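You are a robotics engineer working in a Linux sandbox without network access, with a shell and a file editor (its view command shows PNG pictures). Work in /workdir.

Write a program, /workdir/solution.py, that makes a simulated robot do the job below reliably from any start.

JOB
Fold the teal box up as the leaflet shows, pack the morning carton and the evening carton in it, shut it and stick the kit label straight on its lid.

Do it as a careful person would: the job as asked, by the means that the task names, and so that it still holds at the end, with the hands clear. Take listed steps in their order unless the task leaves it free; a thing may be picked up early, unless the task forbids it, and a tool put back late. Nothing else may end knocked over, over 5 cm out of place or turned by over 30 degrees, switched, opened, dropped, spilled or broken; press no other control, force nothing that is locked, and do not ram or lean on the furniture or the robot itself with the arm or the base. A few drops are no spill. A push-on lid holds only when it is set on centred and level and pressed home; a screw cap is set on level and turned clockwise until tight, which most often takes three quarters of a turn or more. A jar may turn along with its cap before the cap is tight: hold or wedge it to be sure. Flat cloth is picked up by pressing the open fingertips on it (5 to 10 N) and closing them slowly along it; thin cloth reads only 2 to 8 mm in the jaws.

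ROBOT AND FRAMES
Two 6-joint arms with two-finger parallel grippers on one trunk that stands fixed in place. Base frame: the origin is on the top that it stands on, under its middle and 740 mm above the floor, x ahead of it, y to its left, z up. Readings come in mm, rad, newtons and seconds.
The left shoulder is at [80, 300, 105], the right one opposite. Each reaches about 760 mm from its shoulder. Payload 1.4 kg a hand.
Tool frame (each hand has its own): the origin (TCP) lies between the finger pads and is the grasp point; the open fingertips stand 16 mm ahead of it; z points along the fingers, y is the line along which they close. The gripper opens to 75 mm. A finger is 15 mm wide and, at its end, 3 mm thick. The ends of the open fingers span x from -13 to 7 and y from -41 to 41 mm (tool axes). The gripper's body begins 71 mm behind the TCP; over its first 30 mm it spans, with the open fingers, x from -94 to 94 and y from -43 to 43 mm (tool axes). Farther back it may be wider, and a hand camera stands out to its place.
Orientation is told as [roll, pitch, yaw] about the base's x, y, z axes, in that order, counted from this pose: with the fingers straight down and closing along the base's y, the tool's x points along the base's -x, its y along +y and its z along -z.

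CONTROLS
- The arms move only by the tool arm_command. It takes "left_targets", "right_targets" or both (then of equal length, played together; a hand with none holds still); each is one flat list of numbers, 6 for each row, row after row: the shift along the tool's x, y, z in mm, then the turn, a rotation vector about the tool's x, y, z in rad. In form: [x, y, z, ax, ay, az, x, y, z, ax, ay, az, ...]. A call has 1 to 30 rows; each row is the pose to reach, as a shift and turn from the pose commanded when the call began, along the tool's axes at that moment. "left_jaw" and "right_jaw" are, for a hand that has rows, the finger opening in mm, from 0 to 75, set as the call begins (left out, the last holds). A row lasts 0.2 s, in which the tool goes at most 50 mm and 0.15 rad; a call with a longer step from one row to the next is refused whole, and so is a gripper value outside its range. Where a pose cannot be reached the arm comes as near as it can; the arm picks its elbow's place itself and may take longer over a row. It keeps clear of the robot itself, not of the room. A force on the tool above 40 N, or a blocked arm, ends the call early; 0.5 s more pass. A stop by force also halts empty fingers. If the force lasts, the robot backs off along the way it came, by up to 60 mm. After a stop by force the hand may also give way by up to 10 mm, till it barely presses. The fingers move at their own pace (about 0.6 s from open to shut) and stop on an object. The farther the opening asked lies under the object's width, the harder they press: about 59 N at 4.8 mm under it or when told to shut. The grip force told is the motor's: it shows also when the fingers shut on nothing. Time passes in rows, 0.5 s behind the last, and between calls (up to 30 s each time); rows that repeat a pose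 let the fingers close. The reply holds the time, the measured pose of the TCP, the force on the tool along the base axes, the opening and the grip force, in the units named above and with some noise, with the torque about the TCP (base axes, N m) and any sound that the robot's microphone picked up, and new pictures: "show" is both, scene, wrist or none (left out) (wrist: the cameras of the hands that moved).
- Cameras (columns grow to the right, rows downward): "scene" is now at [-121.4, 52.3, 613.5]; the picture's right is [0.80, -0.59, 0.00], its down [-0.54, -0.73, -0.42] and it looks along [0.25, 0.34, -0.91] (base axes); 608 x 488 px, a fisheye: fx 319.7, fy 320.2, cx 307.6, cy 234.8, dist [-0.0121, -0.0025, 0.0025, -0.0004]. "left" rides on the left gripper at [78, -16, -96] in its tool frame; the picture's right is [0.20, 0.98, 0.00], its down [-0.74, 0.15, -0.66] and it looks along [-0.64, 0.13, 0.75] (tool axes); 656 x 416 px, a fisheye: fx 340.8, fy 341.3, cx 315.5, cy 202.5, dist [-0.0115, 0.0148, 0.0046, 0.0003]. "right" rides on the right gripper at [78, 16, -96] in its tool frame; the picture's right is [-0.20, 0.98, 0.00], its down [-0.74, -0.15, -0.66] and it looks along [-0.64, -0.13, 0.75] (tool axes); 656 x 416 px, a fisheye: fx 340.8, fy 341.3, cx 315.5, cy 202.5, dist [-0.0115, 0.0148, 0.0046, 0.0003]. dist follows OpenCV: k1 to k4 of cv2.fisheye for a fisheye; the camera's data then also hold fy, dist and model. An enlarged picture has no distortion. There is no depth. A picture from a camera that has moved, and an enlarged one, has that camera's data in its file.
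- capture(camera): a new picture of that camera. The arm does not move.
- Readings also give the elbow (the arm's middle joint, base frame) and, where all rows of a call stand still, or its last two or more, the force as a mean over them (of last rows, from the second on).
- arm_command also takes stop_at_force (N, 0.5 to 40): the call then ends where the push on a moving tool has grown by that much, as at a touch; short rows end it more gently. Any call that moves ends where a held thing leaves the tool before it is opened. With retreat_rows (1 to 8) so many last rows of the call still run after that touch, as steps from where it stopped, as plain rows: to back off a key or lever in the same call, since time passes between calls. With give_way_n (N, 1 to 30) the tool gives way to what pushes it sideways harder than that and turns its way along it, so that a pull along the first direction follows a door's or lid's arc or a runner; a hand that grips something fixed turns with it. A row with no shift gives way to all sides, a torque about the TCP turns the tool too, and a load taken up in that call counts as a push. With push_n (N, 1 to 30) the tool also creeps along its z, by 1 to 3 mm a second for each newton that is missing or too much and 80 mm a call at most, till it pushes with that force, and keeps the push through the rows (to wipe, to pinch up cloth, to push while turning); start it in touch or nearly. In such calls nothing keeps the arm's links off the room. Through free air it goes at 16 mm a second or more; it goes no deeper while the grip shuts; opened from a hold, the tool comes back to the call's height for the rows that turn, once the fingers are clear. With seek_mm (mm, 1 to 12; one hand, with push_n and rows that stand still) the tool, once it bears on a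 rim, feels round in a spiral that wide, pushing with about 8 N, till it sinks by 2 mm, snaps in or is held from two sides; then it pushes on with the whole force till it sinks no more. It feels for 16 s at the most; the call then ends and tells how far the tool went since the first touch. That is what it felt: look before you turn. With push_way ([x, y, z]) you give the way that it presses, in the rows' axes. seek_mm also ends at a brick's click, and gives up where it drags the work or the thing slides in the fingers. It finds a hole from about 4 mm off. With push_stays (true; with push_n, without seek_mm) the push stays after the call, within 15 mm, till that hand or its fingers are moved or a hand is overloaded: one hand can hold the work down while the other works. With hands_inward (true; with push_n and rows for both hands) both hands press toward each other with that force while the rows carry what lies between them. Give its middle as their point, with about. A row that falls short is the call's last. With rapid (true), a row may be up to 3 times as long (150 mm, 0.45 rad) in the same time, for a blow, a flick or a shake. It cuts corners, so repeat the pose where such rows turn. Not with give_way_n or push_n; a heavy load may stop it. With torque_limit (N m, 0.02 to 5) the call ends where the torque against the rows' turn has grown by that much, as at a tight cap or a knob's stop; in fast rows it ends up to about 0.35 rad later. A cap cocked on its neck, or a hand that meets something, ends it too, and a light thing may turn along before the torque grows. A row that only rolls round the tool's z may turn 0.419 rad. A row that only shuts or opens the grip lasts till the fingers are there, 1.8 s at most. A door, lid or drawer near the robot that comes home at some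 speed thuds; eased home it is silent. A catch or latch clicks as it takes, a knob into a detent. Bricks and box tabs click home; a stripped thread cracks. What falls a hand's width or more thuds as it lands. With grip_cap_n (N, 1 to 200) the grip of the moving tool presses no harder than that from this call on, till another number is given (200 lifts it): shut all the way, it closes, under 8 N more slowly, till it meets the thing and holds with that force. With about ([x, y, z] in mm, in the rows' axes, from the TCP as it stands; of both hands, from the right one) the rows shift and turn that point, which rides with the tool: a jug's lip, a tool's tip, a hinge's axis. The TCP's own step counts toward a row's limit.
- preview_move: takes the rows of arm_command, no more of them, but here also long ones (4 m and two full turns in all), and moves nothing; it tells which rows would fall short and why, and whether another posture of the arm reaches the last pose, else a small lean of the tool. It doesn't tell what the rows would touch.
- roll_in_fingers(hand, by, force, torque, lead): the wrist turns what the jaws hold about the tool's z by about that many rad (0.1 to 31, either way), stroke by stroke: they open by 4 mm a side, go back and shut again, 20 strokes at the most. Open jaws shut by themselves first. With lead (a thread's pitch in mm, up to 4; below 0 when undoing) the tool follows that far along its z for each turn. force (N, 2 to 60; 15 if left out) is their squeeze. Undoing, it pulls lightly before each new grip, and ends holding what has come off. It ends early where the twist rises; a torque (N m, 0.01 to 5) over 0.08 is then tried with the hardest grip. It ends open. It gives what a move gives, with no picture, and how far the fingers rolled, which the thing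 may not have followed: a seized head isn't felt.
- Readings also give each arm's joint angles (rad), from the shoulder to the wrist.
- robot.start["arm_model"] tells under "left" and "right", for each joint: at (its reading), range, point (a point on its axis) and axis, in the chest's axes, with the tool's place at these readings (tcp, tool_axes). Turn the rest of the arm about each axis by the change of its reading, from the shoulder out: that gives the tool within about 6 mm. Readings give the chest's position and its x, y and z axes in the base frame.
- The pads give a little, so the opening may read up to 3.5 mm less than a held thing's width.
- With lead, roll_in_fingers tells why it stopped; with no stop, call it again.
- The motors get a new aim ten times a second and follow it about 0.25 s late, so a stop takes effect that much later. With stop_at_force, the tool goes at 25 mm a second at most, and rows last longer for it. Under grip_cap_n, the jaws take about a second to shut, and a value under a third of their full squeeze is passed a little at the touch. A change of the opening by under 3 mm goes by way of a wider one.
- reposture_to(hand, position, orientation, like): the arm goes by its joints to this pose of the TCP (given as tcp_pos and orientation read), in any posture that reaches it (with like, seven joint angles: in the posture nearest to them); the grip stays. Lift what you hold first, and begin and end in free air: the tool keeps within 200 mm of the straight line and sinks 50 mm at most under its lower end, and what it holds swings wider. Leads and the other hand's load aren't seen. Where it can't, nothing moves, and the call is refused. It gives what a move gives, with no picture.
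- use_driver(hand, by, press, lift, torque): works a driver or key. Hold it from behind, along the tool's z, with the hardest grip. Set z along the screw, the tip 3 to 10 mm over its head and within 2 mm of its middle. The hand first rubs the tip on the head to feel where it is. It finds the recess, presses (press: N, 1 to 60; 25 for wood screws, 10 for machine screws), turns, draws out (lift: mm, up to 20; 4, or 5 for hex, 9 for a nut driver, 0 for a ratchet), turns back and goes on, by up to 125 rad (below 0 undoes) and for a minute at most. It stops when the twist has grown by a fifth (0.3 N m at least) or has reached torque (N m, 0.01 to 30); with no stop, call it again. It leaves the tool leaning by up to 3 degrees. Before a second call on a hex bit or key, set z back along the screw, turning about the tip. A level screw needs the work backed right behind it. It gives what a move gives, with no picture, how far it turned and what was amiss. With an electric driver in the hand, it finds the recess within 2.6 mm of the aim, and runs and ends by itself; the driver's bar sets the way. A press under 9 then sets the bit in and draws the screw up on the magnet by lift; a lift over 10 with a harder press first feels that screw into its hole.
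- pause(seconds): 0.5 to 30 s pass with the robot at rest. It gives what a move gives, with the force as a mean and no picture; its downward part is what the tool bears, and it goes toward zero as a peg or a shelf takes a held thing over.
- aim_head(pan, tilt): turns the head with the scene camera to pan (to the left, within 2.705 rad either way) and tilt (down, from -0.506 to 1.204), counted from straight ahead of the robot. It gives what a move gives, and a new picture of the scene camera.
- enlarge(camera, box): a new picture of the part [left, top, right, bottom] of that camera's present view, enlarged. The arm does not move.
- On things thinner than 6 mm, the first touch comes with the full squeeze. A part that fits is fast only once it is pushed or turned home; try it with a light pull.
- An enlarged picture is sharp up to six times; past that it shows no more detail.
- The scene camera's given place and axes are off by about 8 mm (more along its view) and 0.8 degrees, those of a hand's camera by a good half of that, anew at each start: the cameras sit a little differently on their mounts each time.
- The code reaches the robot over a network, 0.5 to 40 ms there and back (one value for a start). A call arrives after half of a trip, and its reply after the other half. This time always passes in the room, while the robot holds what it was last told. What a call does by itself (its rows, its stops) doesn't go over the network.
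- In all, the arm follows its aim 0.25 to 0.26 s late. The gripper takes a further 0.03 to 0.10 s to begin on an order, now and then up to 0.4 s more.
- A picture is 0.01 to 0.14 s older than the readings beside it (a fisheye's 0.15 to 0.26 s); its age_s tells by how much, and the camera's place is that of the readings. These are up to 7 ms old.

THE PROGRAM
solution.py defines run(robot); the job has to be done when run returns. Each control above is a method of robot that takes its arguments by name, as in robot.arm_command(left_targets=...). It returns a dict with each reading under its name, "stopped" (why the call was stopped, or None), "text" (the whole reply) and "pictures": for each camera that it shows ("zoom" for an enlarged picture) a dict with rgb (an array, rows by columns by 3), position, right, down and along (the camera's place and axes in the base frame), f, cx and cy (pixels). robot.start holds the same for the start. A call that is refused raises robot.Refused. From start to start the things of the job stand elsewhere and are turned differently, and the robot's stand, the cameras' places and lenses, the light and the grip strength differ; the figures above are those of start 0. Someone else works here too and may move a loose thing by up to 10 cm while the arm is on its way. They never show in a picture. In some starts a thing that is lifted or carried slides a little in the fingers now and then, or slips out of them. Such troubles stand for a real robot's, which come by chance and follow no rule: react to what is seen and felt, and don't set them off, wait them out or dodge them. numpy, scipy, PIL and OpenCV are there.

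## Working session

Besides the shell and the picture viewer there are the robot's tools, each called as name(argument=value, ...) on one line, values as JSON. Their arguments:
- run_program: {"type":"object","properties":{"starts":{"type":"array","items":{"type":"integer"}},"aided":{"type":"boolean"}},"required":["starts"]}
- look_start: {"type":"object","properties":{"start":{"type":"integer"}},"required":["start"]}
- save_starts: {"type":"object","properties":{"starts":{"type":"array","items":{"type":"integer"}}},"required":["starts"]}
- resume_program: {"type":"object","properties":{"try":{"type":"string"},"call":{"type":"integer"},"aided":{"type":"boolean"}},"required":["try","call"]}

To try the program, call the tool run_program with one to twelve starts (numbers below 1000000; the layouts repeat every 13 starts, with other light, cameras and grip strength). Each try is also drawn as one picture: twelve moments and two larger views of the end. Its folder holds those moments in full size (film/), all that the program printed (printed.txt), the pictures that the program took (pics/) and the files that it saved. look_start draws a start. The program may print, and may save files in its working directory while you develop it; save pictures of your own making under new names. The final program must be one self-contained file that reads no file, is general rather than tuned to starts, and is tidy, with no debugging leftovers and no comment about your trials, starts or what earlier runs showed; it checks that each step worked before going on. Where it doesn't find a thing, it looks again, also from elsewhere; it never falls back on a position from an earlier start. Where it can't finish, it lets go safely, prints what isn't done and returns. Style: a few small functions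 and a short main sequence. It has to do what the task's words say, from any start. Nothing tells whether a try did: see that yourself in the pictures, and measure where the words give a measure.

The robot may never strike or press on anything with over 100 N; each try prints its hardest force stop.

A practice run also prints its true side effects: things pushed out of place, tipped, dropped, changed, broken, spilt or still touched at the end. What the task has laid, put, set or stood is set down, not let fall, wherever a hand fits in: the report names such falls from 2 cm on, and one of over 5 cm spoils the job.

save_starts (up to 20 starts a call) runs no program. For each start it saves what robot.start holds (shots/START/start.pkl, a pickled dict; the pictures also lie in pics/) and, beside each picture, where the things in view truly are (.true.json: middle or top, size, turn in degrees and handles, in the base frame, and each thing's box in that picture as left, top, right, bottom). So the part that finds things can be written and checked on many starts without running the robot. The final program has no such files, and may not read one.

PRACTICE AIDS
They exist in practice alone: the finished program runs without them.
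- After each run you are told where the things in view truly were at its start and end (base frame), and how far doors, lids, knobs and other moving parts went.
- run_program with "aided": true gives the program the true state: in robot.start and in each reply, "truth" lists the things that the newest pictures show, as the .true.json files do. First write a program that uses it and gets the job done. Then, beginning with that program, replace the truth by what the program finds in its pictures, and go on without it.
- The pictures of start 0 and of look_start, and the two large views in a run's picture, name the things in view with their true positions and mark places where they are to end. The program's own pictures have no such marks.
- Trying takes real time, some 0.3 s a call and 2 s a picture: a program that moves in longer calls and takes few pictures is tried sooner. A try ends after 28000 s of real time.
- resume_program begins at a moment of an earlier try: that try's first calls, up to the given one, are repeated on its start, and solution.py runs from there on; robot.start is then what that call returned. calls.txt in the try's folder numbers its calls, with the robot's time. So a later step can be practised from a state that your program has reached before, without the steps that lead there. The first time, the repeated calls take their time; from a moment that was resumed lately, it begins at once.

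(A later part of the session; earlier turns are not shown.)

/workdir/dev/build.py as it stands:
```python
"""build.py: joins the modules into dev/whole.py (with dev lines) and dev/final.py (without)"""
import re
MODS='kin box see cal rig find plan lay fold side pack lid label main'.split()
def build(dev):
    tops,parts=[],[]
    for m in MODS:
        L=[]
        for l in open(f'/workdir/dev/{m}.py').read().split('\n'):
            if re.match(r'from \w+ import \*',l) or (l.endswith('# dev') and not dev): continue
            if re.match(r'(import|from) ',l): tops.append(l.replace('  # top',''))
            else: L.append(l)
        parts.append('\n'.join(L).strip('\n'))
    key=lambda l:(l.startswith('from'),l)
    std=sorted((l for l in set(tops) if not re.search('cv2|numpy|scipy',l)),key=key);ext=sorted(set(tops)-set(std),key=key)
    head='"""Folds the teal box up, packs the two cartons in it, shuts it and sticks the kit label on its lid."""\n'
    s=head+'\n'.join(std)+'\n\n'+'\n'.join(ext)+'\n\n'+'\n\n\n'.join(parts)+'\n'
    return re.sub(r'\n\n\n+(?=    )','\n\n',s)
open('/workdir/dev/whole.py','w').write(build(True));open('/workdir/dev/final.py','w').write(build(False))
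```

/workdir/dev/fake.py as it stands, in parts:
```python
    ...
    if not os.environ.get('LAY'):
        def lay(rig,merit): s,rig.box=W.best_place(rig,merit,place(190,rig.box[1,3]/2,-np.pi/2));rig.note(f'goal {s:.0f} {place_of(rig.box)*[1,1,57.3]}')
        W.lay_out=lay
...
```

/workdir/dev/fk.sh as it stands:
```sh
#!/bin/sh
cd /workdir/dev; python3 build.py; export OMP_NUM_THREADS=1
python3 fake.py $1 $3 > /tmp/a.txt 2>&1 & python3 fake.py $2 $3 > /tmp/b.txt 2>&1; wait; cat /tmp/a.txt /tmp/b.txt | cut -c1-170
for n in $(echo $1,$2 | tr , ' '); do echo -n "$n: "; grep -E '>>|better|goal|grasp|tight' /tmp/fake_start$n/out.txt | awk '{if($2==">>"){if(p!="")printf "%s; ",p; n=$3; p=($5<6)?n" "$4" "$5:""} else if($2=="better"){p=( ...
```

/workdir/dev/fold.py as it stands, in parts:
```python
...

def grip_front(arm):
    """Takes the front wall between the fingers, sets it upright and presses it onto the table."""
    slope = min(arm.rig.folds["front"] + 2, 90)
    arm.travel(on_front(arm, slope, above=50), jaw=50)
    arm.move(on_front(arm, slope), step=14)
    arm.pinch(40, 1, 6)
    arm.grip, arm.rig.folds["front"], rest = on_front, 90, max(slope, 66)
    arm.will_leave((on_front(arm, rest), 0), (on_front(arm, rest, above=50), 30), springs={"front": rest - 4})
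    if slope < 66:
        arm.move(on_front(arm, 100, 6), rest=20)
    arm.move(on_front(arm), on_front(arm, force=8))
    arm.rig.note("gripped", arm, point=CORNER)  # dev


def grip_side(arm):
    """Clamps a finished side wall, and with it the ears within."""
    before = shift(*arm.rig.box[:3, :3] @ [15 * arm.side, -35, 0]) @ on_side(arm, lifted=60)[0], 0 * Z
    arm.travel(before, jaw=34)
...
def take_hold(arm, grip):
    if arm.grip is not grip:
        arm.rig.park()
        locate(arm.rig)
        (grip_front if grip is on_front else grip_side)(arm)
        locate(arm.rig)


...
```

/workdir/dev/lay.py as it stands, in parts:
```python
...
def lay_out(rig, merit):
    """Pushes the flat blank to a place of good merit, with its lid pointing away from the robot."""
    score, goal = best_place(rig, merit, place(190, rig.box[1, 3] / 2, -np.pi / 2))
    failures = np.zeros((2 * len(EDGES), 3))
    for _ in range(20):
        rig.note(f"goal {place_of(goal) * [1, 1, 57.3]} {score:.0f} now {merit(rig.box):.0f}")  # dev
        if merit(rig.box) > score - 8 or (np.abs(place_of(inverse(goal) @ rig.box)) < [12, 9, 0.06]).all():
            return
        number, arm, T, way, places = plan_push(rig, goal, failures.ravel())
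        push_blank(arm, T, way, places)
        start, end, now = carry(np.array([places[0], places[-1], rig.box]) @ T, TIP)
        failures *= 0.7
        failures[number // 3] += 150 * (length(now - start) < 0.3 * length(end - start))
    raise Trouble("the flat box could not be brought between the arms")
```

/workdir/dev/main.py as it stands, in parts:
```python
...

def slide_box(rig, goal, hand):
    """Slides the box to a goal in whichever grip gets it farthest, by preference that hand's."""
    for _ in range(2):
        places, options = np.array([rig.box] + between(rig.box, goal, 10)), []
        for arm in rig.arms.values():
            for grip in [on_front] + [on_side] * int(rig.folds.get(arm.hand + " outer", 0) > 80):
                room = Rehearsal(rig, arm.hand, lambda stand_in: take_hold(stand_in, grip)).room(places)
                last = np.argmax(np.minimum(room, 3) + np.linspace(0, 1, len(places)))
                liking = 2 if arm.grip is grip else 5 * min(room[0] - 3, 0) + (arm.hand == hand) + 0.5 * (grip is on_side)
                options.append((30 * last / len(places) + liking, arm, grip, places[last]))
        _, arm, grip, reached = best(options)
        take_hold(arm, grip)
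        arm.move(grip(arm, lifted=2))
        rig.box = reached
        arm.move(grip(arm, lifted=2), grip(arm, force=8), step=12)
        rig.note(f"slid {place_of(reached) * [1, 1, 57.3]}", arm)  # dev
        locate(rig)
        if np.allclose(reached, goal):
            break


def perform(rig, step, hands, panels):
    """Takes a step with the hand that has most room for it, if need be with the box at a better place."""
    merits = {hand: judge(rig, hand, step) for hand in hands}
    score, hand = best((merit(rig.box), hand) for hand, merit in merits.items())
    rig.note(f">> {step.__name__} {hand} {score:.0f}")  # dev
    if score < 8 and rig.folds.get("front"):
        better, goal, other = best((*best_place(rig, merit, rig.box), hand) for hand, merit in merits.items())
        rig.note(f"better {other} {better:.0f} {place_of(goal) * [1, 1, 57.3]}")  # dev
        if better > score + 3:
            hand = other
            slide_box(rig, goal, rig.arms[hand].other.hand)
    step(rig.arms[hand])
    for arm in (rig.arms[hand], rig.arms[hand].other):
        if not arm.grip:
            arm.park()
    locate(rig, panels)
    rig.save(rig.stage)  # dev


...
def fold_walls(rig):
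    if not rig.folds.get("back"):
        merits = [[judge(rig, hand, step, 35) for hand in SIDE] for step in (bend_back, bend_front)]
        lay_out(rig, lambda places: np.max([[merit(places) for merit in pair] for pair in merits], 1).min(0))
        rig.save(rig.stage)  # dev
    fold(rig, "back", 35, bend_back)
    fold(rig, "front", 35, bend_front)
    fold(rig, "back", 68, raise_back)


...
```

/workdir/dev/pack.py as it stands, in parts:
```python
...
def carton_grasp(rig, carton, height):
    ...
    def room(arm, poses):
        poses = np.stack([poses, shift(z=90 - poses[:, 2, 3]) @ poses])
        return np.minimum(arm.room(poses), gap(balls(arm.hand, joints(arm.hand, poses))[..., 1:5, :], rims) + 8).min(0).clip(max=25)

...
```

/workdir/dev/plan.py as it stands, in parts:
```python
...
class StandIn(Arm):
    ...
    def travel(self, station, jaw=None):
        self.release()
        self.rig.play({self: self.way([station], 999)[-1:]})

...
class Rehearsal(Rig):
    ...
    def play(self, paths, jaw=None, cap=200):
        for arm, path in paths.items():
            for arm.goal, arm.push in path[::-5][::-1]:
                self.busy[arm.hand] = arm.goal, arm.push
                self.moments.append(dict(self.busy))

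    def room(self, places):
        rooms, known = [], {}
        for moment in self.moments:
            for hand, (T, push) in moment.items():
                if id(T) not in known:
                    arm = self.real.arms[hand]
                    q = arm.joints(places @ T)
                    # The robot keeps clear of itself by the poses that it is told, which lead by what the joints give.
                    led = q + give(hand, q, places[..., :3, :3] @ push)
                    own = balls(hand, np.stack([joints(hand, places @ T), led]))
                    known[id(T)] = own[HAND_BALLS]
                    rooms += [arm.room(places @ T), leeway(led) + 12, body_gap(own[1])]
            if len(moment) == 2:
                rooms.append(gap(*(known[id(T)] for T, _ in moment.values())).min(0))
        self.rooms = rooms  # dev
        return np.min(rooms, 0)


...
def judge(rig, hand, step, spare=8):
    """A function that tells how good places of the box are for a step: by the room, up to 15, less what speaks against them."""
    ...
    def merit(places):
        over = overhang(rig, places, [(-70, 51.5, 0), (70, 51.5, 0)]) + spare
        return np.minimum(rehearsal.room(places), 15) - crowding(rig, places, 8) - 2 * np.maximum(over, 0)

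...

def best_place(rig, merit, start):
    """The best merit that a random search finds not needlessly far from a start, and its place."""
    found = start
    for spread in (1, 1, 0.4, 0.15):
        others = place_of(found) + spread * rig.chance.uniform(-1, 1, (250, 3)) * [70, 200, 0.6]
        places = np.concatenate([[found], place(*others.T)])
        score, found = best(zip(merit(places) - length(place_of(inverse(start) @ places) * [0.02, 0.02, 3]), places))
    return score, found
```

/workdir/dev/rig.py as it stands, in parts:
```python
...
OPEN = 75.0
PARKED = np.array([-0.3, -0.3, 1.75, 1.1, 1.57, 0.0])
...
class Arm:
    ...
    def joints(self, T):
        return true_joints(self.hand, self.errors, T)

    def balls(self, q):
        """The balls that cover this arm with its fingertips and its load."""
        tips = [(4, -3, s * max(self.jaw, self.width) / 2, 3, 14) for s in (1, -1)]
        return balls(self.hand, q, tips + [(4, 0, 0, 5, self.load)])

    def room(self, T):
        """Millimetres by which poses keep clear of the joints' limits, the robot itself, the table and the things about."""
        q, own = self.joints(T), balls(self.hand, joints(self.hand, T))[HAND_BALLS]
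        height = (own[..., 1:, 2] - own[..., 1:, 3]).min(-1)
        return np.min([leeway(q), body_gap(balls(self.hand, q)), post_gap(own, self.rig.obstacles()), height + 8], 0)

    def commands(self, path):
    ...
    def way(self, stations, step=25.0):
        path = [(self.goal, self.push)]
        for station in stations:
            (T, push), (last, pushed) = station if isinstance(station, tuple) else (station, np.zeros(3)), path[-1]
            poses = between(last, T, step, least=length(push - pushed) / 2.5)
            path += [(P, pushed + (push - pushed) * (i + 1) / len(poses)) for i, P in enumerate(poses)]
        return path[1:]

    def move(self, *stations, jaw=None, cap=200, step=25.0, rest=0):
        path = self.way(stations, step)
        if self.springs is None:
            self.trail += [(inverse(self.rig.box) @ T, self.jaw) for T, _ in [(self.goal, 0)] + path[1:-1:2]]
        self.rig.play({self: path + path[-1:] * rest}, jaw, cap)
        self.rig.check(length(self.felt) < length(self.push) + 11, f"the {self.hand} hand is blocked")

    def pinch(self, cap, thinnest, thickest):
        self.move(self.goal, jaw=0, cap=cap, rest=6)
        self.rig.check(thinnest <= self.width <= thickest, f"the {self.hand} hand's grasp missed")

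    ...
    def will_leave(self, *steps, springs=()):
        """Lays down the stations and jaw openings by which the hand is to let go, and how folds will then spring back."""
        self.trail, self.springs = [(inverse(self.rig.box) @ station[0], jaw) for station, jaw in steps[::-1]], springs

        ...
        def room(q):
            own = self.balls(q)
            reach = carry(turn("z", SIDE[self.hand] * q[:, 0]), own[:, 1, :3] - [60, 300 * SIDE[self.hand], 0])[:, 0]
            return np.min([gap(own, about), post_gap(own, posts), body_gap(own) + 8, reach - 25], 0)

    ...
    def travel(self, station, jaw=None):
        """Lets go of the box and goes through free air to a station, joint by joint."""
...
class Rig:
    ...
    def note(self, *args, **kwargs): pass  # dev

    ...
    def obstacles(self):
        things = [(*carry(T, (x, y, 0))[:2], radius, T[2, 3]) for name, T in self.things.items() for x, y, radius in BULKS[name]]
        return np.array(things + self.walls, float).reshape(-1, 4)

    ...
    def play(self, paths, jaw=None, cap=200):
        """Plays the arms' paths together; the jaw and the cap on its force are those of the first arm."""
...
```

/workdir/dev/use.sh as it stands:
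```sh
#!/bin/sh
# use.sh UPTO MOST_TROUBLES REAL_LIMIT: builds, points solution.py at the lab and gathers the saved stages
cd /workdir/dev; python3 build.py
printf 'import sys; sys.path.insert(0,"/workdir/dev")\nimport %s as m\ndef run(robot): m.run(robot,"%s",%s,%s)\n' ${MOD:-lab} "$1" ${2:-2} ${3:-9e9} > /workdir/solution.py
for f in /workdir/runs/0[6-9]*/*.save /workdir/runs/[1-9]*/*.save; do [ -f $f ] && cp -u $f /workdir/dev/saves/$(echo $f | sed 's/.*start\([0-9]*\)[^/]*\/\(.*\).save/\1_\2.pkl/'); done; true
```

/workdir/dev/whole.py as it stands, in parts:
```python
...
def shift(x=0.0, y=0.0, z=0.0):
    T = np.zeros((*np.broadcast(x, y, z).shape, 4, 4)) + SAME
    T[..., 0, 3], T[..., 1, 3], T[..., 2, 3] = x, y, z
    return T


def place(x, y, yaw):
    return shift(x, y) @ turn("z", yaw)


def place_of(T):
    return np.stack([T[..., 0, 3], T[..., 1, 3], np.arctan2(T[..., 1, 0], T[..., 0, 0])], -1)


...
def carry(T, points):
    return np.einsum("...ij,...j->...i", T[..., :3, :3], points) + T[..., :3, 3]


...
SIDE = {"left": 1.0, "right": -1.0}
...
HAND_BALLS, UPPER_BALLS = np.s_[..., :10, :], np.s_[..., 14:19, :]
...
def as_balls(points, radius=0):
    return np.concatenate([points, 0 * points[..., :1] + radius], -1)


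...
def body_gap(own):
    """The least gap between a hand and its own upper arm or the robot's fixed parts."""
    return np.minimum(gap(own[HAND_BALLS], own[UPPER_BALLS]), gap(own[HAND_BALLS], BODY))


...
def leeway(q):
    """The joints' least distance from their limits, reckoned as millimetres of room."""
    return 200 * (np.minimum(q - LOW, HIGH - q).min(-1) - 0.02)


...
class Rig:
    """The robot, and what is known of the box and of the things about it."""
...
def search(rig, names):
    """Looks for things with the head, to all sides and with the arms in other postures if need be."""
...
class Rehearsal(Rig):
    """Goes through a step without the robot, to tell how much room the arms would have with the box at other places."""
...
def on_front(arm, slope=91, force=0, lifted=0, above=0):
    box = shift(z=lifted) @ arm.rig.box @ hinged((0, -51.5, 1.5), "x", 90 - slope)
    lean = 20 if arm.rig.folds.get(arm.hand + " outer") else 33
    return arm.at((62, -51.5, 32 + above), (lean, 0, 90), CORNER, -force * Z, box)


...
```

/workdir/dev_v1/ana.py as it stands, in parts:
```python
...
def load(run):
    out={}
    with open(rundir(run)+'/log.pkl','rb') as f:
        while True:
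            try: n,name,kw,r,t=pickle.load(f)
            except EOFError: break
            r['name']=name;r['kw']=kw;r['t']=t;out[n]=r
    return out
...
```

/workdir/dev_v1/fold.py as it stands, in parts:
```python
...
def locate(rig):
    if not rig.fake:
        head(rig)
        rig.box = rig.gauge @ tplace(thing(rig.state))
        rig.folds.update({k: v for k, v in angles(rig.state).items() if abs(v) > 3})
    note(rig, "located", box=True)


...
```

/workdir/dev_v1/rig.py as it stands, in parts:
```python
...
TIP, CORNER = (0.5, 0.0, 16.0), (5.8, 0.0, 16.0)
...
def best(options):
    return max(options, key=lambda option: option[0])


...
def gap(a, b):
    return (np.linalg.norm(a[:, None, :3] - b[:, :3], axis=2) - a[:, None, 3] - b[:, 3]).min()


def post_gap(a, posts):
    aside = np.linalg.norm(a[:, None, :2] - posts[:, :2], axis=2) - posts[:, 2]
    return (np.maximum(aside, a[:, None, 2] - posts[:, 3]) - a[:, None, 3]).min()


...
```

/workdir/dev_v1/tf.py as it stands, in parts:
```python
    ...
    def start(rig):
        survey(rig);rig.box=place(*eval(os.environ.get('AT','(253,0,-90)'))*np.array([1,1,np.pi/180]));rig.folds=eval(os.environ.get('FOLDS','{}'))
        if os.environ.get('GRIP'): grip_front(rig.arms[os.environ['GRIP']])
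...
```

```bash
cd /workdir/dev; cat f1.py; cat > f4.py <<'E'
"""map of the room for the front grip by hand slope"""
from f2 import *
rig=Rig(R)
for sl in (56,75,82,90):
    def g(arm):
        arm.travel(on_front(arm,sl,above=45));arm.move(on_front(arm,sl),on_front(arm),on_front(arm,force=8))
    rig.folds={'front':54,'back':45}
    r=Rehearsal(rig,'left',g)
    print('slope',sl)
    for x in (120,150,180,210,240,270):
        print(x,' | '.join(' '.join(f'{min(v,15):3.0f}' for v in r.room(place(x+0*np.arange(7),np.arange(-180,181,60),np.radians(a)+0*np.arange(7)))) for a in (-115,-90,-65)))
E
python3 build.py; python3 f4.py
```

```text
"""room of each step at the place where it was tried"""
from label import *
from lab import *
import sys
class R: start=pickle.load(open('/workdir/shots/10/start.pkl','rb'))
EARS={f'{s} {w} ear':88 for s in SIDE for w in ('front','back')}
def sh(h): return {f'{h} {p}':90 for p in ('outer','top','inner')}
def held(grip,*steps):
    def f(arm):
        grip(arm.other)
        for s in steps: s(arm)
    return f
def STEPS(h):
    o='left' if h=='right' else 'right';T={'front':85,'back':85,**EARS,**sh(h),**sh(o)};W={**T,'left wing':88,'right wing':88}
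    return {'back':(bend_back,{}),'front':(bend_front,{'back':45}),'back2':(raise_back,{'back':45,'front':54}),
    'fear':(held(grip_front,fold_front_ear),{'back':75,'front':64}),'bear':(held(grip_front,fold_back_ear),{'back':70,'front':64}),
    'raise':(held(grip_front,raise_side),{'back':67,'front':64,**EARS}),
    'side1':(lambda a:held(grip_front,close_first_side)(a.other),{'back':67,'front':64,**EARS,h+' outer':48}),
    'raise2':(held(grip_side,raise_side),{'back':85,'front':85,**EARS,**sh(o)}),
    'side2':(held(grip_side,close_side),{'back':85,'front':85,**EARS,**sh(o),h+' outer':48}),
    'wing':(held(grip_side,fold_wing),T),'tuck':(held(grip_side,fold_tuck),W),'shut':(shut_lid,{**W,'tuck':57})}
if __name__=='__main__':
    rig=Rig(R);rig.things={'label':place(266,375,2.2)@shift(z=75)}
    for n in STEPS('left'):
        o=n
        for h in SIDE:
            f,rig.folds=STEPS(h)[n];t=time.time();r=Rehearsal(rig,h,f)
            o+=f' | {h} {len(r.moments)} '+' '.join(f'{r.room(place(x,y,np.radians(a))):.0f}' for x,y,a in ((253,0,-90),(265,-60,-103)))
            s,B=best_place(rig,lambda P:r.room(P)-5*np.maximum(P[:,0,3]-260,0),place(220,0,-1.57));o+=f' best {s:.0f} {place_of(B)*[1,1,57.3]} {time.time()-t:.1f}s'
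        print(o)
slope 56
120 -25 -43 -22 -56 -133 -201 -71 | -26 -60 -56 -76 -116 -178 -262 | -21 -28 -53 -58 -81 -113 -160
150   1 -22   8 -11 -73 -175 -141 | -24 -63 -48 -53 -91 -157 -261 | -28 -22 -51 -50 -62 -93 -142
180  15   4  15  15 -10 -121 -215 |  -6 -35 -42 -26 -59 -126 -261 |  -7 -32 -31 -52 -41 -69 -118
210  15  15  15  15  -1 -122 -159 |  14  -7  -5   4 -34 -75 -260 |  15 -30 -22 -27 -41 -55 -85
240  15  15  15  15  15 -61 -193 |  15  15  15  15 -17 -26 -256 |  15  -5   0  -4 -15 -48 -69
270  15  15  15  15  15 -42 -199 |  15  15  15  15   6  -1 -39 |  15  15  15  15   8 -25 -53
slope 75
120  15  13  12  15 -12 -36 -136 | -10 -20 -17 -10 -50 -100 -261 | -21 -18 -48 -54 -46 -83 -150
150  15  15  15  15  10 -23 -198 |  15   3   7   3 -47 -50 -259 | -28 -33 -21 -26 -19 -49 -114
180  15  15  15  15  15 -10 -137 |  15  15  15  14 -27 -34 -50 |  -7 -21   2   8  -6 -46 -57
210  15  15  15  15  15  10 -104 |  15  15  15  15  -8 -12 -26 |  15   8  15  15 -11 -55 -49
240  15  15  15  15  15  15 -84 |  15  15  15  15  14   7 -12 |  15  15  15  15  -6 -48 -39
270  15  15  15  15  15  15 -71 |  15  15  15  15  15  15  11 |  15  15  15  15   8 -25 -24
slope 82
120  15  15  15  15  -1 -36 -154 |   7  -7   0   0 -50 -54 -259 | -21 -18 -36 -27 -26 -62 -140
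150  15  15  15  15  15 -17 -97 |  15  15  15   3 -47 -50 -59 | -28 -26 -12   5   6 -25 -85
180  15  15  15  15  15   5 -72 |  15  15  15  14 -27 -26 -50 |  -7  -4  15  15  -6 -46 -42
210  15  15  15  15  15  15 -58 |  15  15  15  15  -2  -3 -26 |  15  15  15  15 -11 -55 -49
240  15  15  15  15  15  15 -49 |  15  15  15  15  15  15   2 |  15  15  15  15  -6 -48 -34
270  15  15  15  15  15  15 -43 |  15  15  15  15  15  15  15 |  15  15  15  15   8 -25 -14
slope 90
120  15  15  15  15   1 -36 -62 |  13  -7   6   0 -50 -54 -57 | -21 -18 -34   1   4 -24 -116
150  15  15  15  15  15 -17 -36 |  15  15  15   3 -47 -46 -59 | -28 -18  -9  15   7 -25 -49
180  15  15  15  15  15   7 -26 |  15  15  15  14 -27 -26 -50 |  -7   5  15  15  -6 -46 -42
210  15  15  15  15  15  15 -22 |  15  15  15  15  -2  -1 -25 |  15  15  15  15 -11 -55 -45
240  15  15  15  15  15  15 -20 |  15  15  15  15  15  15   3 |  15  15  15  15  -6 -48 -33
270  15  15  15  15  15  15 -18 |  15  15  15  15  15  15  15 |  15  15  15  15   8 -25 -14
```

```bash
cd /workdir/dev; python3 - <<'E'
import re
def sub(f,a,b):
    s=open(f).read(); assert s.count(a)==1,(f,a,s.count(a)); open(f,'w').write(s.replace(a,b))
open('/workdir/dev/ed.py','w').write('''def sub(f,a,b):
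    s=open(f).read(); assert s.count(a)==1,(f,a[:60],s.count(a)); open(f,'w').write(s.replace(a,b))
def fun(f,name,new):
    """replaces a top-level function"""
    import re
    s=open(f).read(); m=re.search(rf'^def {name}\\(.*?(?=^\\S|\\Z)(?<=\\n)',s,re.S|re.M); assert m,(f,name)
    end=m.end()==len(s)
    open(f,'w').write((s[:m.start()]+(new.strip('\\n')+'\\n\\n\\n' if new.strip() else '')+s[m.end():]).rstrip('\\n')+'\\n')
''')
from ed import *
fun('fold.py','grip_front','''
def grip_front(arm):
    """Takes the leaning front wall between the upright fingers, which sets it upright, and presses it onto the table."""
    def astride_front(slope, above=0):
        return shift(*arm.rig.box[:3, 1] * (3 - 45 * np.cos(np.radians(slope)))) @ on_front(arm, 85, above=above - 2)[0], 0 * Z

    slope = arm.rig.folds.get("front", 54)
    arm.travel(astride_front(slope, 50), jaw=50)
    arm.move(astride_front(slope), step=14)
    arm.pinch(40, 1, 6)
    arm.grip, arm.rig.folds["front"], rest = on_front, 90, max(slope - 2, 62)
    arm.will_leave((astride_front(rest, 5), 50), (astride_front(rest, 50), 50), springs={"front": rest})
    if slope < 60:
        arm.move(on_front(arm), on_front(arm, 100, 6), rest=20)
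    arm.move(on_front(arm), on_front(arm, force=8))
    arm.rig.note("gripped", arm, point=CORNER)  # dev
''')
sub('rig.py','''        q, own = self.joints(T), balls(self.hand, joints(self.hand, T))[HAND_BALLS]
        height = (own[..., 1:, 2] - own[..., 1:, 3]).min(-1)
        return np.min([leeway(q), body_gap(balls(self.hand, q)), post_gap(own, self.rig.obstacles()), height + 8], 0)
''','''        q, own = self.joints(T), balls(self.hand, joints(self.hand, T))[HAND_BALLS]
        height, parked = (own[..., 1:, 2] - own[..., 1:, 3]).min(-1), gap(own, balls(self.other.hand, PARKED)[UPPER_BALLS])
        return np.min([leeway(q), body_gap(balls(self.hand, q)), parked, post_gap(own, self.rig.obstacles()), height + 8], 0)
''')
sub('plan.py','''                    own = balls(hand, np.stack([joints(hand, places @ T), led]))
                    known[id(T)] = own[HAND_BALLS]
''','''                    known[id(T)] = own = balls(hand, np.stack([joints(hand, places @ T), led]))
''')
sub('plan.py','gap(*(known[id(T)] for T','gap(*(known[id(T)][..., :13, :] for T')
fun('main.py','slide_box','''
def list_holds(rig):
    """The ways to hold the box, as arm and grip, each with a function that tells how good places of the box are for it."""
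    return {(arm, grip): judge(rig, hand, lambda stand_in: take_hold(stand_in, grip)) for hand, arm in rig.arms.items()
            for grip in [on_front] + [on_side] * int(rig.folds.get(hand + " outer", 0) > 80)}


def slide(arm, grip, goal):
    take_hold(arm, grip)
    arm.move(grip(arm, lifted=2))
    arm.rig.box = goal
    arm.move(grip(arm, lifted=2), grip(arm, force=8), step=12)
    arm.rig.note(f"slid {place_of(goal) * [1, 1, 57.3]}", arm)  # dev
    locate(arm.rig)


def move_box(rig, holds, goal, worker):
    """Slides the box to a goal, by preference not with the working hand; if need be the grip is changed on the way."""
    def liking(first, last):
        room = min(holds[first](rig.box), holds[last](goal), 6)
        return room + 3 * (first == last) + (first[0].grip is first[1]) + (last[0].hand != worker) + (last[1] is on_side) / 2

    first, last = max(itertools.product(holds, holds), key=lambda pair: liking(*pair))
    if first != last:
        slide(*first, best_place(rig, lambda places: np.minimum(holds[first](places), holds[last](places)), goal)[1])
    slide(*last, goal)
''')
sub('main.py','''        better, goal, other = best((*best_place(rig, merit, rig.box), hand) for hand, merit in merits.items())
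''','''        holds = list_holds(rig)
        better, goal, other = best((*best_place(rig, all_of(merit, any_of(*holds.values())), rig.box), hand) for hand, merit in merits.items())
''')
sub('main.py','slide_box(rig, goal, rig.arms[hand].other.hand)','move_box(rig, holds, goal, hand)')
sub('main.py','lambda places: np.minimum(holds[first](places), holds[last](places))','all_of(holds[first], holds[last])')
sub('main.py','''        merits = [[judge(rig, hand, step, 35) for hand in SIDE] for step in (bend_back, bend_front)]
        lay_out(rig, lambda places: np.max([[merit(places) for merit in pair] for pair in merits], 1).min(0))
''','''        lay_out(rig, all_of(*(any_of(*(judge(rig, hand, step, 35) for hand in SIDE)) for step in (bend_back, bend_front, grip_front))))
''')
sub('plan.py','''def best_place(''','''def all_of(*merits):
    return lambda places: np.min([merit(places) for merit in merits], 0)


def any_of(*merits):
    return lambda places: np.max([merit(places) for merit in merits], 0)


def best_place(''')
sub('lay.py','place(190, rig.box[1, 3] / 2, -np.pi / 2)','place(min(np.median(rig.borders) - 110, 240), rig.box[1, 3] / 2, -np.pi / 2)')
sub('fake.py','place(190,rig.box[1,3]/2,-np.pi/2)','place(min(np.median(rig.borders)-110,240),rig.box[1,3]/2,-np.pi/2)')
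E
time sh fk.sh 0,3,5,7,10,12,4 6,11,1,2,9,8
```

```text
0 calls 259 time 716 box [271.4  86.9  -1.7]
3 calls 274 time 761 box [239.1  80.2  -1.7]
5 calls 272 time 745 box [237.6  71.3  -1.3]
7 calls 281 time 777 box [215.8  60.7  -1.4]
10 calls 264 time 714 box [281.2 -23.2  -1.7]
12 [99] up: Lcam/Lupper 3.5
12 [101] >> close_first_side left 9: Lcam/Lupper 3.5
12 [120] rolled: Lcam/Lupper 3.3
12 calls 266 time 733 box [224.7  69.9  -1.3]
4 [264] scooped: ARMS Lm5/Rca -9.4, ARMS Lst/Rup 1.1
4 [268] label 1.00 [-0.  0. -0.]: ARMS Lm5/Rca -6.9, LIMIT left J3 -0.077
4 calls 281 time 779 box [229.8 -74.9  -1.8]
6 [277] label 1.00 [ 0.  0. -0.]: Rcam/Rupper 1.8
6 calls 290 time 789 box [270.1 -75.7  -1.4]
11 [8] bite: Rf+0/evening -14, Rf-0/evening -14
11 [23] >> bend_front left 14: Rf+0/evening -14, Rf-0/evening -14
11 [149] tight route 8: LIMIT left J3 0.012
11 [184] hand sees morning 1.00 [ 0.  0. -0.]: Rcam/pole 2.1
11 [189] put: Rcam/pole 0.7
11 [274] scooped: Rf+0/label -3
11 calls 291 time 794 box [272.  -75.   -1.6]
1 [102] down: Lpla/label -29, Lf+4/label -12, Lmot/label -6.7, Lf+3/label -6.6, Rpla/Rupper -6.1, Llum/label -2.3, LIMIT right J6 -0.079
1 [114] gripped: Rcam/Rupper 3.2
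1 [146] >> raise_side right -12: Rcam/Rupper -12, Rsta/Rupper -2.6, Rcam/footR -1
1 calls 282 time 777 box [227.1 -67.6  -1.7]
2 [88] slid [ 220.6  -65.8 -127. ]: Rcam/Rupper -10, Rcam/footR -3.8, Rsta/Rupper 2
2 calls 279 time 774 box [ 254.9 -101.3   -1.6]
9 calls 319 time 878 box [249.4 -93.   -1.6]
8 [95] down: Lf+2/label -38, Lpla/label -34, Lf+1/label -34, Lf+3/label -32, Lf-1/label -28, Lf+4/label -27, Lf-2/label -25
8 [97] up: Lf+2/label -5.7, Lpla/label -0.8, Lf+3/label 0.3, Lf+1/label 1.1
8 [105] gripped: Rf+4/Rupper 1.2, Rf+3/Rupper 1.3
8 [202] slid [ 233.7 -321.3  -76.7]: Rcam/footR -28, Rsta/footR -19, Rsta/Rupper -3.4
8 [212] slid [ 243.2 -129.1  -97.2]: Rcam/footR -28, Rsta/footR -19, Rsta/Rupper -3.8
8 calls 298 time 828 box [ 241.6 -119.7   -1.4]
0: tight19@[128]; 
3: tight22@[133]; tight19@[137]; tight18@[176]; 
5: tight15@[112]; grasp -0; 
7: tight19@[119]; tight11@[177]; 
10: 
12: tight20@[107]; grasp 5; 
4: goal 0; bend_back left 4; tight12@[116]; 
6: goal 3; tight22@[147]; grasp -2; 
11: goal 5; raise_back left 0; tight8@[149]; close_first_side right 3; tight24@[179]; grasp -7; 
1: raise_side left -21; tight14@[135]; tight12@[139]; close_first_side left -1; 
2: close_first_side left 4; 
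9: tight13@[122]; close_first_side right -2; raise_side left -3; tight20@[212]; 
8: fold_front_ear right -15; raise_side left -37; close_first_side left 2; grasp 6; 
real	4m11.171s
user	8m11.518s
sys	0m1.766s
```

```bash
cd /workdir/dev; python3 - <<'E'
from ed import *
sub('rig.py','''    def balls(self, q):
        """The balls that cover this arm with its fingertips and its load."""
        tips = [(4, -3, s * max(self.jaw, self.width) / 2, 3, 14) for s in (1, -1)]
        return balls(self.hand, q, tips + [(4, 0, 0, 5, self.load)])

    def room(self, T):
''','''    def balls(self, q):
        """The balls that cover this arm with its fingertips and its load."""
        tips = [(4, -3, s * max(self.jaw, self.width) / 2, 3, 14) for s in (1, -1)]
        return balls(self.hand, q, tips + [(4, 0, 0, 5, self.load)])

    def room(self, T, jaw=0):
''')
sub('rig.py','''        return np.min([leeway(q), body_gap(balls(self.hand, q)), parked, post_gap(own, self.rig.obstacles()), height + 8], 0)
''','''        own = np.concatenate([own, as_balls(carry(T[..., None, :, :], [(0, s * jaw / 2, 16) for s in (1, -1)]))], -2)
        return np.min([leeway(q), body_gap(balls(self.hand, q)), parked, post_gap(own, self.rig.obstacles()), height + 8], 0)
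''')
sub('plan.py','self.rig.play({self: self.way([station], 999)[-1:]})','self.rig.play({self: self.way([station], 999)[-1:]}, jaw)')
sub('plan.py','''        for arm, path in paths.items():
            for arm.goal, arm.push in path[::-5][::-1]:
                self.busy[arm.hand] = arm.goal, arm.push
''','''        for arm, path in paths.items():
            arm.jaw = arm.jaw if jaw is None else jaw
            for arm.goal, arm.push in path[::-5][::-1]:
                self.busy[arm.hand] = arm.goal, arm.push, arm.jaw
''')
sub('plan.py','for hand, (T, push) in moment.items():','for hand, (T, push, jaw) in moment.items():')
sub('plan.py','arm.room(places @ T), leeway','arm.room(places @ T, jaw), leeway')
sub('plan.py','for T, _ in moment.values()','for T, *_ in moment.values()')
sub('pack.py','np.minimum(arm.room(poses), gap(','np.minimum(arm.room(poses, OPEN), gap(')
E
python3 build.py; LAY=1 python3 fake.py 11,3 fold_ears; sh use.sh fold_ears 1 600; cat ../solution.py
```

```text
11 [32] pinched: LIMIT right J1 -0.058
11 [36] >> raise_back left -15: LIMIT right J1 0.019
11 [41] gripped: Lf-3/pole -7.2, Lf-4/pole -7.2, Lf-2/pole -6.1, Lf-1/pole -3.6, Lpla/pole -1, Lf-0/pole -0.3, Lf-0/polefoot 1.7
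11 calls 59 time 160 box [192.2 -59.7  -1.4]
3 calls 76 time 206 box [215.9 115.   -1.7]
import sys; sys.path.insert(0,"/workdir/dev")
import lab as m
def run(robot): m.run(robot,"fold_ears",1,600)
```

run_program(starts=[3,4], aided=true)

```text
start 3: the program ran to its end; ended at 415 s after 202 calls; force stops 0; side effects: none; picture: runs/060_start3/film.png
truly, at the start (base frame, mm): teal box middle [187.0, 137.0, 2.0], turned 58.0 degrees; morning carton middle [224.0, -156.0, 9.0], turned -128.0 degrees; teal box inside top [184.0, 139.0, 3.0], turned 58.0 degrees; evening carton middle [43.0, -148.0, 9.0], turned 5.0 degrees; kit label middle [146.0, 476.0, 75.0], turned 88.0 degrees; teal box right inner wall middle [284.0, 292.0, 2.0], turned to -0.0 degrees (shut 90.0, open 0.0); teal box right wall top middle [267.0, 265.0, 2.0], turned to -0.0 degrees (shut 90.0, open 0.0); teal box right front ear middle [312.0, 186.0, 2.0], turned to -0.0 degrees (shut 90.0, open 0.0); teal box right outer wall middle [250.0, 237.0, 2.0], turned to -0.0 degrees (shut 90.0, open 0.0); teal box right back ear middle [177.0, 270.0, 2.0], turned to 0.0 degrees (shut 90.0, open 0.0); teal box front wall middle [255.0, 94.0, 2.0], turned to 0.0 degrees (shut 90.0, open 0.0); teal box right lid wing middle [103.0, 306.0, 2.0], turned to 0.0 degrees (shut 90.0, open 0.0); teal box back wall middle [118.0, 180.0, 2.0], turned to -0.0 degrees (shut 90.0, open 0.0); label feeder middle [106.0, 478.0, 38.0], turned 88.0 degrees; teal box left front ear middle [197.0, 4.0, 2.0], turned to -0.0 degrees (shut 90.0, open 0.0); teal box lid middle [51.0, 222.0, 2.0], turned to -0.0 degrees (shut 90.0, open 0.0)
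truly, at the end (base frame, mm): teal box middle [199.0, 123.0, 2.0], turned -99.0 degrees; morning carton middle [256.0, -223.0, 9.0], turned -122.0 degrees; teal box inside top [203.0, 122.0, 3.0], turned -99.0 degrees; evening carton middle [43.0, -148.0, 9.0], turned 5.0 degrees; kit label middle [146.0, 476.0, 75.0], turned 88.0 degrees; teal box left lid wing middle [285.0, 210.0, 109.0], turned to 0.8 degrees (shut 90.0, open 0.0); teal box left inner wall middle [227.0, 304.0, 2.0], turned to 0.0 degrees (shut 90.0, open 0.0); teal box left back ear middle [272.0, 221.0, 29.0], turned to -1.4 degrees (shut 90.0, open 0.0); teal box left wall top middle [222.0, 272.0, 2.0], turned to 0.4 degrees (shut 90.0, open 0.0); teal box tuck flap middle [284.0, 110.0, 183.0], turned to -0.2 degrees (shut 90.0, open 0.0); teal box left outer wall middle [217.0, 240.0, 2.0], turned to -0.0 degrees (shut 90.0, open 0.0); teal box lid middle [270.0, 112.0, 109.0], turned to 1.4 degrees (shut 90.0, open 0.0); teal box left front ear middle [146.0, 240.0, 22.0], turned to 0.2 degrees (shut 90.0, open 0.0); label feeder middle [106.0, 478.0, 38.0], turned 88.0 degrees; teal box back wall middle [256.0, 114.0, 31.0], turned to 78.6 degrees (shut 90.0, open 0.0); teal box front wall middle [129.0, 134.0, 23.0], turned to 47.9 degrees (shut 90.0, open 0.0)
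truly, parts that move: teal box right inner wall turns from 90 (shut) to 0 (open) degrees: -0 at the start, -1.9 to -0 on the way, -0 at the end; teal box right wall top turns from 90 (shut) to 0 (open) degrees: -0 at the start, -2.4 to -0 on the way, 0 at the end; teal box right front ear turns from 90 (shut) to 0 (open) degrees: -0 at the start, -0 to 0.2 on the way, 0.2 at the end; teal box right outer wall turns from 90 (shut) to 0 (open) degrees: -0 at the start, -1.8 to 0.8 on the way, -0 at the end; teal box right back ear turns from 90 (shut) to 0 (open) degrees: 0 at the start, -1.4 to 0 on the way, -1.4 at the end; teal box front wall turns from 90 (shut) to 0 (open) degrees: 0 at the start, -0.1 to 96.7 on the way, 47.9 at the end; teal box right lid wing turns from 90 (shut) to 0 (open) degrees: 0 at the start, 0 to 6.2 on the way, 1.5 at the end; teal box back wall turns from 90 (shut) to 0 (open) degrees: -0 at the start, -0.1 to 87.1 on the way, 78.6 at the end

start 4: the program ran to its end; ended at 174 s after 110 calls; force stops 0; side effects: tk box is still touched; picture: runs/060_start4/film.png
truly, at the start (base frame, mm): teal box middle [133.0, -89.0, 2.0], turned -75.0 degrees; morning carton middle [34.0, 162.0, 9.0], turned -162.0 degrees; teal box inside top [137.0, -88.0, 3.0], turned -75.0 degrees; evening carton middle [225.0, 220.0, 9.0], turned -73.0 degrees; kit label middle [243.0, -424.0, 75.0], turned -94.0 degrees; label feeder middle [283.0, -427.0, 38.0], turned -94.0 degrees; teal box right lid wing middle [314.0, -143.0, 2.0], turned to 0.0 degrees (shut 90.0, open 0.0); teal box right back ear middle [238.0, -173.0, 2.0], turned to 0.0 degrees (shut 90.0, open 0.0); teal box right inner wall middle [180.0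, -266.0, 2.0], turned to -0.0 degrees (shut 90.0, open 0.0); teal box right wall top middle [172.0, -235.0, 2.0], turned to -0.0 degrees (shut 90.0, open 0.0); teal box right outer wall middle [163.0, -203.0, 2.0], turned to -0.0 degrees (shut 90.0, open 0.0); teal box tuck flap middle [362.0, -29.0, 2.0], turned to -0.0 degrees (shut 90.0, open 0.0); teal box lid middle [288.0, -48.0, 2.0], turned to -0.0 degrees (shut 90.0, open 0.0); teal box left lid wing middle [264.0, 47.0, 2.0], turned to 0.0 degrees (shut 90.0, open 0.0); box leaflet middle [503.0, -2.0, 133.0], turned -87.0 degrees; teal box back wall middle [212.0, -68.0, 2.0], turned to -0.0 degrees (shut 90.0, open 0.0)
truly, at the end (base frame, mm): teal box middle [192.0, -66.0, 2.0], turned -79.0 degrees; morning carton middle [34.0, 162.0, 9.0], turned -162.0 degrees; teal box inside top [196.0, -65.0, 3.0], turned -79.0 degrees; evening carton middle [225.0, 220.0, 9.0], turned -73.0 degrees; kit label middle [243.0, -424.0, 75.0], turned -94.0 degrees; teal box left lid wing middle [332.0, 61.0, 2.0], turned to -0.0 degrees (shut 90.0, open 0.0); teal box front wall middle [113.0, -81.0, 2.0], turned to 0.1 degrees (shut 90.0, open 0.0); teal box back wall middle [272.0, -51.0, 2.0], turned to 0.0 degrees (shut 90.0, open 0.0); teal box right outer wall middle [214.0, -182.0, 2.0], turned to 0.0 degrees (shut 90.0, open 0.0); teal box left back ear middle [250.0, 54.0, 2.0], turned to 0.0 degrees (shut 90.0, open 0.0); teal box right front ear middle [134.0, -187.0, 2.0], turned to 0.0 degrees (shut 90.0, open 0.0); teal box lid middle [350.0, -36.0, 2.0], turned to -0.0 degrees (shut 90.0, open 0.0); teal box right back ear middle [291.0, -157.0, 2.0], turned to 0.0 degrees (shut 90.0, open 0.0);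 teal box left outer wall middle [170.0, 50.0, 2.0], turned to 0.0 degrees (shut 90.0, open 0.0); teal box right wall top middle [221.0, -214.0, 2.0], turned to 0.0 degrees (shut 90.0, open 0.0); teal box tuck flap middle [424.0, -22.0, 2.0], turned to 0.1 degrees (shut 90.0, open 0.0)
truly, parts that move: teal box right lid wing turns from 90 (shut) to 0 (open) degrees: 0 at the start, 0 to 0 on the way, 0 at the end; teal box right back ear turns from 90 (shut) to 0 (open) degrees: 0 at the start, 0 to 0 on the way, 0 at the end; teal box right inner wall turns from 90 (shut) to 0 (open) degrees: -0 at the start, -0 to -0 on the way, 0 at the end; teal box right wall top turns from 90 (shut) to 0 (open) degrees: -0 at the start, -0 to -0 on the way, 0 at the end; teal box right outer wall turns from 90 (shut) to 0 (open) degrees: -0 at the start, -0 to -0 on the way, 0 at the end; teal box tuck flap turns from 90 (shut) to 0 (open) degrees: -0 at the start, -0 to 0.1 on the way, 0.1 at the end; teal box lid turns from 90 (shut) to 0 (open) degrees: -0 at the start, -0.1 to -0 on the way, -0 at the end; teal box left lid wing turns from 90 (shut) to 0 (open) degrees: 0 at the start, 0 to 0 on the way, -0 at the end
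```

```bash
cd /workdir; for s in 3 4; do cut -c1-190 runs/060_start$s/out.txt; done
```

```text
[6] search blank 0.70 [188.8 153.1  59. ]  
[7] search morning 0.74 [ 231.4 -143.9 -127. ]  
[8] search evening 0.85 [  47.4 -138.5    6. ]  
[9] search label 0.28 [ 98. 368. -70.]  
[11] search label 0.27 [106. 376. -60.]  
[13] search label 0.31 [ 82. 364.  20.]  
[17] search label 0.61 [141. 508.  90.]  
[20] borders [166 166 166 150 334 334 334 334 330 330 330 330 330 330 330 330 330 330 330 326 326] walls 0  
[54] sights 11 of 11  
[88] sights 11 of 11  
[89] located q0.78 B(184.9 151.8 58.9) err(11.5 9.6 0.9)  
[90] calibrated 0.77  
gauge (2.8 -3.6 0.1)
=== call 92 t=112 real=212 fold_walls
[92] goal [196.2  92.9 -99.6] 14 now -169  
[95] pushed 26 [201.3  66.1  15.6] l:(-121.5 -134.7 -9.7) e(0.2 3.6 -1.5) F(0.1 -0.1 -0.1) w0.3  box[205,62,2]18/0 rI-2 rT-2
[98] located q0.98 B(206.9 58.7 18.2) err(-0.4 0.9 0.1)  
[98] goal [196.2  92.9 -99.6] 14 now -144  
[100] pushed 17 [228.5  22.6  -7.7] l:(-200.9 -77.4 -9.2) e(-0.1 1.2 -2.2) F(0.3 -0.2 0.5) w0.3  box[221,18,2]-6/0 rO-2
[103] located q0.98 B(223.6 15.7 -6.0) err(-0.3 0.7 -0.1)  
[103] goal [196.2  92.9 -99.6] 14 now -125  
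[106] pushed 26 [109.3  94.5 -43.5] r:(-55.9 -72.0 1.9) e(5.9 -1.1 1.6) F(-1.0 0.4 -0.7) w0.3  box[98,92,2]-41/0 
[109] located q1.00 B(100.4 89.5 -40.6) err(-0.7 0.6 0.3)  
[109] goal [196.2  92.9 -99.6] 14 now -69  
[112] pushed 25 [118.5  74.6 -80.5] l:(-110.0 232.8 2.9) e(5.7 4.0 1.3) F(-1.2 -1.0 0.4) w0.3  box[102,63,2]-75/0 
[115] located q1.00 B(104.6 59.7 -75.3) err(-0.1 -0.0 -0.4)  
[115] goal [196.2  92.9 -99.6] 14 now -23  
[117] pushed 5 [104.9  91.7 -77.5] r:(192.6 -25.2 3.8) e(12.6 -2.6 2.2) F(-1.4 0.0 -1.4) w0.3  box[101,83,2]-77/0 
[120] located q1.00 B(103.9 82.3 -76.6) err(0.5 0.2 0.3)  
[120] goal [196.2  92.9 -99.6] 14 now -32  
[123] pushed 4 [125.7  83.1 -78.7] r:(-70.9 -99.0 3.9) e(-0.9 -5.9 1.7) F(0.2 0.8 -0.9) w0.3  box[113,86,2]-79/0 
[127] located q1.00 B(115.5 82.6 -78.6) err(0.0 -0.1 0.3)  
[127] goal [196.2  92.9 -99.6] 14 now -25  
[130] pushed 3 [130.   82.8 -80. ] r:(-68.1 -107.1 3.4) e(1.3 -6.0 1.4) F(-0.6 0.8 -1.8) w0.3  box[118,87,2]-80/0 
[134] located q0.99 B(121.3 83.4 -79.5) err(0.3 -0.3 0.4)  
[134] goal [196.2  92.9 -99.6] 14 now -20  
[136] pushed 3 [135.5  87.8 -81. ] r:(-28.9 -102.4 4.4) e(0.2 -4.7 2.8) F(-0.4 0.6 -1.6) w0.3  box[127,89,2]-81/0 
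[139] located q0.99 B(129.7 85.8 -80.4) err(-0.1 0.1 0.4)  
[139] goal [196.2  92.9 -99.6] 14 now -13  
[142] pushed 3 [141.9  88.2 -82.7] r:(-70.9 -107.7 1.7) e(1.8 -5.8 0.6) F(-0.2 0.9 -1.3) w0.3  box[131,90,2]-81/0 
[146] located q0.98 B(133.8 86.4 -81.1) err(0.4 0.2 -0.3)  
[146] goal [196.2  92.9 -99.6] 14 now -12  
[148] pushed 7 [146.  125.9 -88.3] r:(91.2 -84.0 7.7) e(7.2 -3.8 4.6) F(-1.2 -0.6 -2.8) w0.3  box[139,121,2]-89/0 
[151] located q0.98 B(141.7 119.1 -88.8) err(-0.3 0.3 0.1)  
[151] goal [196.2  92.9 -99.6] 14 now -9  
[154] pushed 11 [ 204.   116.8 -100.1] r:(-83.5 -48.1 2.8) e(1.5 -9.1 1.1) F(-0.2 1.2 -0.4) w0.3  box[194,123,2]-98/0 
[158] located q0.99 B(197.3 119.2 -98.3) err(-0.2 -0.2 0.6)  
[158] goal [196.2  92.9 -99.6] 14 now 15  
=== call 159 t=297 real=457 fold_walls
[159] >> bend_back left 15  
[164] follow 21.0 [-2.9 -3.7  2.2] l:(95.4 194.6 34.7) e(2.7 3.8 -2.9) F(-0.1 -1.8 1.9) w0.3  box[195,122,2]-99/0 B13 lW4 lid9
[165] follow 42.0 [-0.4 -5.3 -0.2] l:(94.2 168.2 84.7) e(4.4 9.2 -0.7) F(-0.8 -2.1 0.2) w0.3  box[195,122,2]-99/0 B33 lW5 lid11
[166] follow 64.0 [ 1.6 -5.7 -2.5] l:(94.3 125.3 122.3) e(4.9 14.4 4.8) F(-0.8 -2.9 0.3) w0.3  box[195,122,2]-99/0 B56 lW5 lid11
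[167] follow 85.0 [ 3.4 -1.  -2.8] l:(94.2 67.2 139.8) e(3.3 13.7 10.3) F(-1.4 -1.8 -3.0) w0.3  box[195,122,2]-99/0 B80 lW6 lid11
[174] located q0.99 B(197.3 119.6 -98.3) err(-0.6 -0.3 0.6) B40/41 
=== call 175 t=342 real=515 fold_walls
[175] >> bend_front right 15  
[177] tipped r:(35.7 133.2 25.9) e(0.5 -1.5 1.0) F(-0.0 0.2 0.1) w0.3  box[205,121,31]-99/34 B39
[180] pinched r:(27.9 -41.3 100.5) e(2.5 3.4 2.9) F(-0.4 0.0 -1.7) w2.9  box[210,119,36]-98/41 B41 F14
[185] located q0.93 B(201.6 120.4 -98.2) err(-0.3 -0.9 0.7) B39/40 F48/48 
=== call 186 t=371 real=554 fold_walls
[186] >> raise_back right 8  
[191] follow 63.0 [-2.8 -0.7  2. ] r:(96.0 121.2 113.6) e(3.2 0.8 -1.8) F(-0.4 -1.3 -0.0) w0.0  box[199,123,2]-99/0 B62 lid3
[192] follow 90.0 [-0.4  0.9  0.5] r:(94.2 55.5 131.3) e(4.2 -0.3 -1.5) F(-0.5 -1.1 -0.2) w0.0  box[199,123,3]-99/1 B87 lid6 rW6
[193] follow 116.0 [-2.9 -2.2  1.8] r:(95.6 2.7 117.5) e(6.0 2.2 -4.9) F(0.2 -1.6 0.7) w0.0  box[199,123,2]-99/0 lid6 rW6
[194] follow 142.0 [ 3.  -0.4 -2.4] r:(89.9 -44.7 87.7) e(3.2 2.6 -2.1) F(-0.3 -1.1 -0.9) w0.0  box[199,123,1]-99/0 lBE-4 lid7 rW5
[201] located q0.88 B(201.4 119.5 -98.3) err(0.4 0.0 0.6) B79/79 F48/48 
=== call 202 t=415 real=621 fold_walls
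[6] search blank 0.83 [153.8 -96.2 -74. ]  
[7] search morning 0.87 [  49.1  155.7 -160. ]  
[8] search evening 0.58 [239.6 214.5 -72. ]  
[9] search label 0.85 [ 268.6 -434.9  -94. ]  
[9] borders [618 618 618 618 486 474 562 562 582 486 474 490 534 546 570 570 570 618 618 618 398] walls 5  
[43] sights 9 of 11  
[77] sights 11 of 11  
[78] located q0.98 B(151.1 -95.5 -74.7) err(11.0 15.8 0.3)  
[79] calibrated 0.79  
gauge (1.3 1.7 -1.2)
=== call 81 t=94 real=175 fold_walls
[81] goal [206.4 -52.7 -81.5] 14 now -28  
[83] pushed 11 [204.3 -56.1 -79.3] l:(-0.6 -53.3 2.8) e(-1.3 -13.1 0.7) F(0.7 2.2 0.3) w0.0  box[193,-66,2]-79/0 
[86] located q0.99 B(191.9 -68.3 -80.3) err(-0.1 -1.0 -0.1)  
[86] goal [206.4 -52.7 -81.5] 14 now 15  
=== call 87 t=116 real=211 fold_walls
[87] >> bend_back left 15  
[91] bite l:(96.9 201.2 3.2) e(1.9 4.2 3.2) F(-0.7 -4.1 -2.9) w75.2  box[193,-66,2]-79/0 
[92] lifted l:(104.9 160.1 60.2) e(8.0 -25.3 -9.0) F(0.0 -0.1 1.6) w75.2  box[192,-66,2]-79/0 
[95] located q0.97 B(191.7 -68.2 -80.3) err(-0.1 -0.2 -0.1) B0/0 
TROUBLE the finger slipped off the card's edge ['bend_back']
[95] then l:(89.6 164.6 59.8) e(-1.0 -1.6 -2.0) F(0.4 0.2 0.1) w75.2 r:(3.7 -11.7 7.5) e(-2.1 -1.9 1.5) F(-0.0 0.3 -11.2) w0.1  box[192,-66,2]-79/0 
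[99] located q0.99 B(191.8 -68.3 -80.2) err(0.0 -0.1 -0.0) B0 B0/0 F0/0 
[99] goal [ 228.6  -32.7 -116.1] 14 now 8  
=== call 100 t=153 real=267 fold_walls
[100] >> bend_back left 15  
[104] bite l:(97.1 200.3 3.2) e(2.1 3.3 3.2) F(-0.6 -4.1 -3.2) w75.2  box[192,-66,2]-79/0 
[105] lifted l:(106.9 160.3 59.6) e(9.8 -24.2 -9.7) F(-0.2 -0.4 1.0) w75.2  box[192,-66,2]-79/0 
[108] located q0.97 B(191.5 -68.0 -80.2) err(-0.3 -0.3 0.0) B0/0 
TROUBLE the finger slipped off the card's edge ['bend_back']
[108] then l:(88.6 164.5 60.4) e(-1.7 -1.7 -1.3) F(0.3 0.3 -0.2) w75.2 r:(3.8 -10.9 7.2) e(-2.2 -1.0 1.1) F(0.2 0.1 -10.8) w0.1  box[192,-66,2]-79/0 
```

```bash
cd /workdir; grep -n "poke" -r dev_v1/*.py dev/old*/*.py | head -20; grep -l -i "bite\|poke" runs/0*/out.txt; ls runs/060_start4 runs/060_start4/film
```

```text
dev_v1/fold.py:31:def poke(arm, hinge, flat, length, stance, finger, lift, push, top):
dev_v1/fold.py:94:        rig.folds["back"] = poke(worker, hinge, Y, 145.5, (20, -3.5, 90), -1, 1, 4, 27)
runs/018_start10/out.txt
runs/019_start10/out.txt
runs/020_start10/out.txt
runs/021_start10/out.txt
runs/060_start4/out.txt
runs/060_start4:
116.2.save
153.1.save
93.5.save
calls.txt
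film
film.png
log.pkl
out.txt
pics
printed.txt
solution.py

runs/060_start4/film:
00_0s.png
01_7s.png
02_24s.png
03_34s.png
04_57s.png
05_68s.png
06_85s.png
07_92s.png
08_121s.png
09_137s.png
10_166s.png
11_174s.png
```

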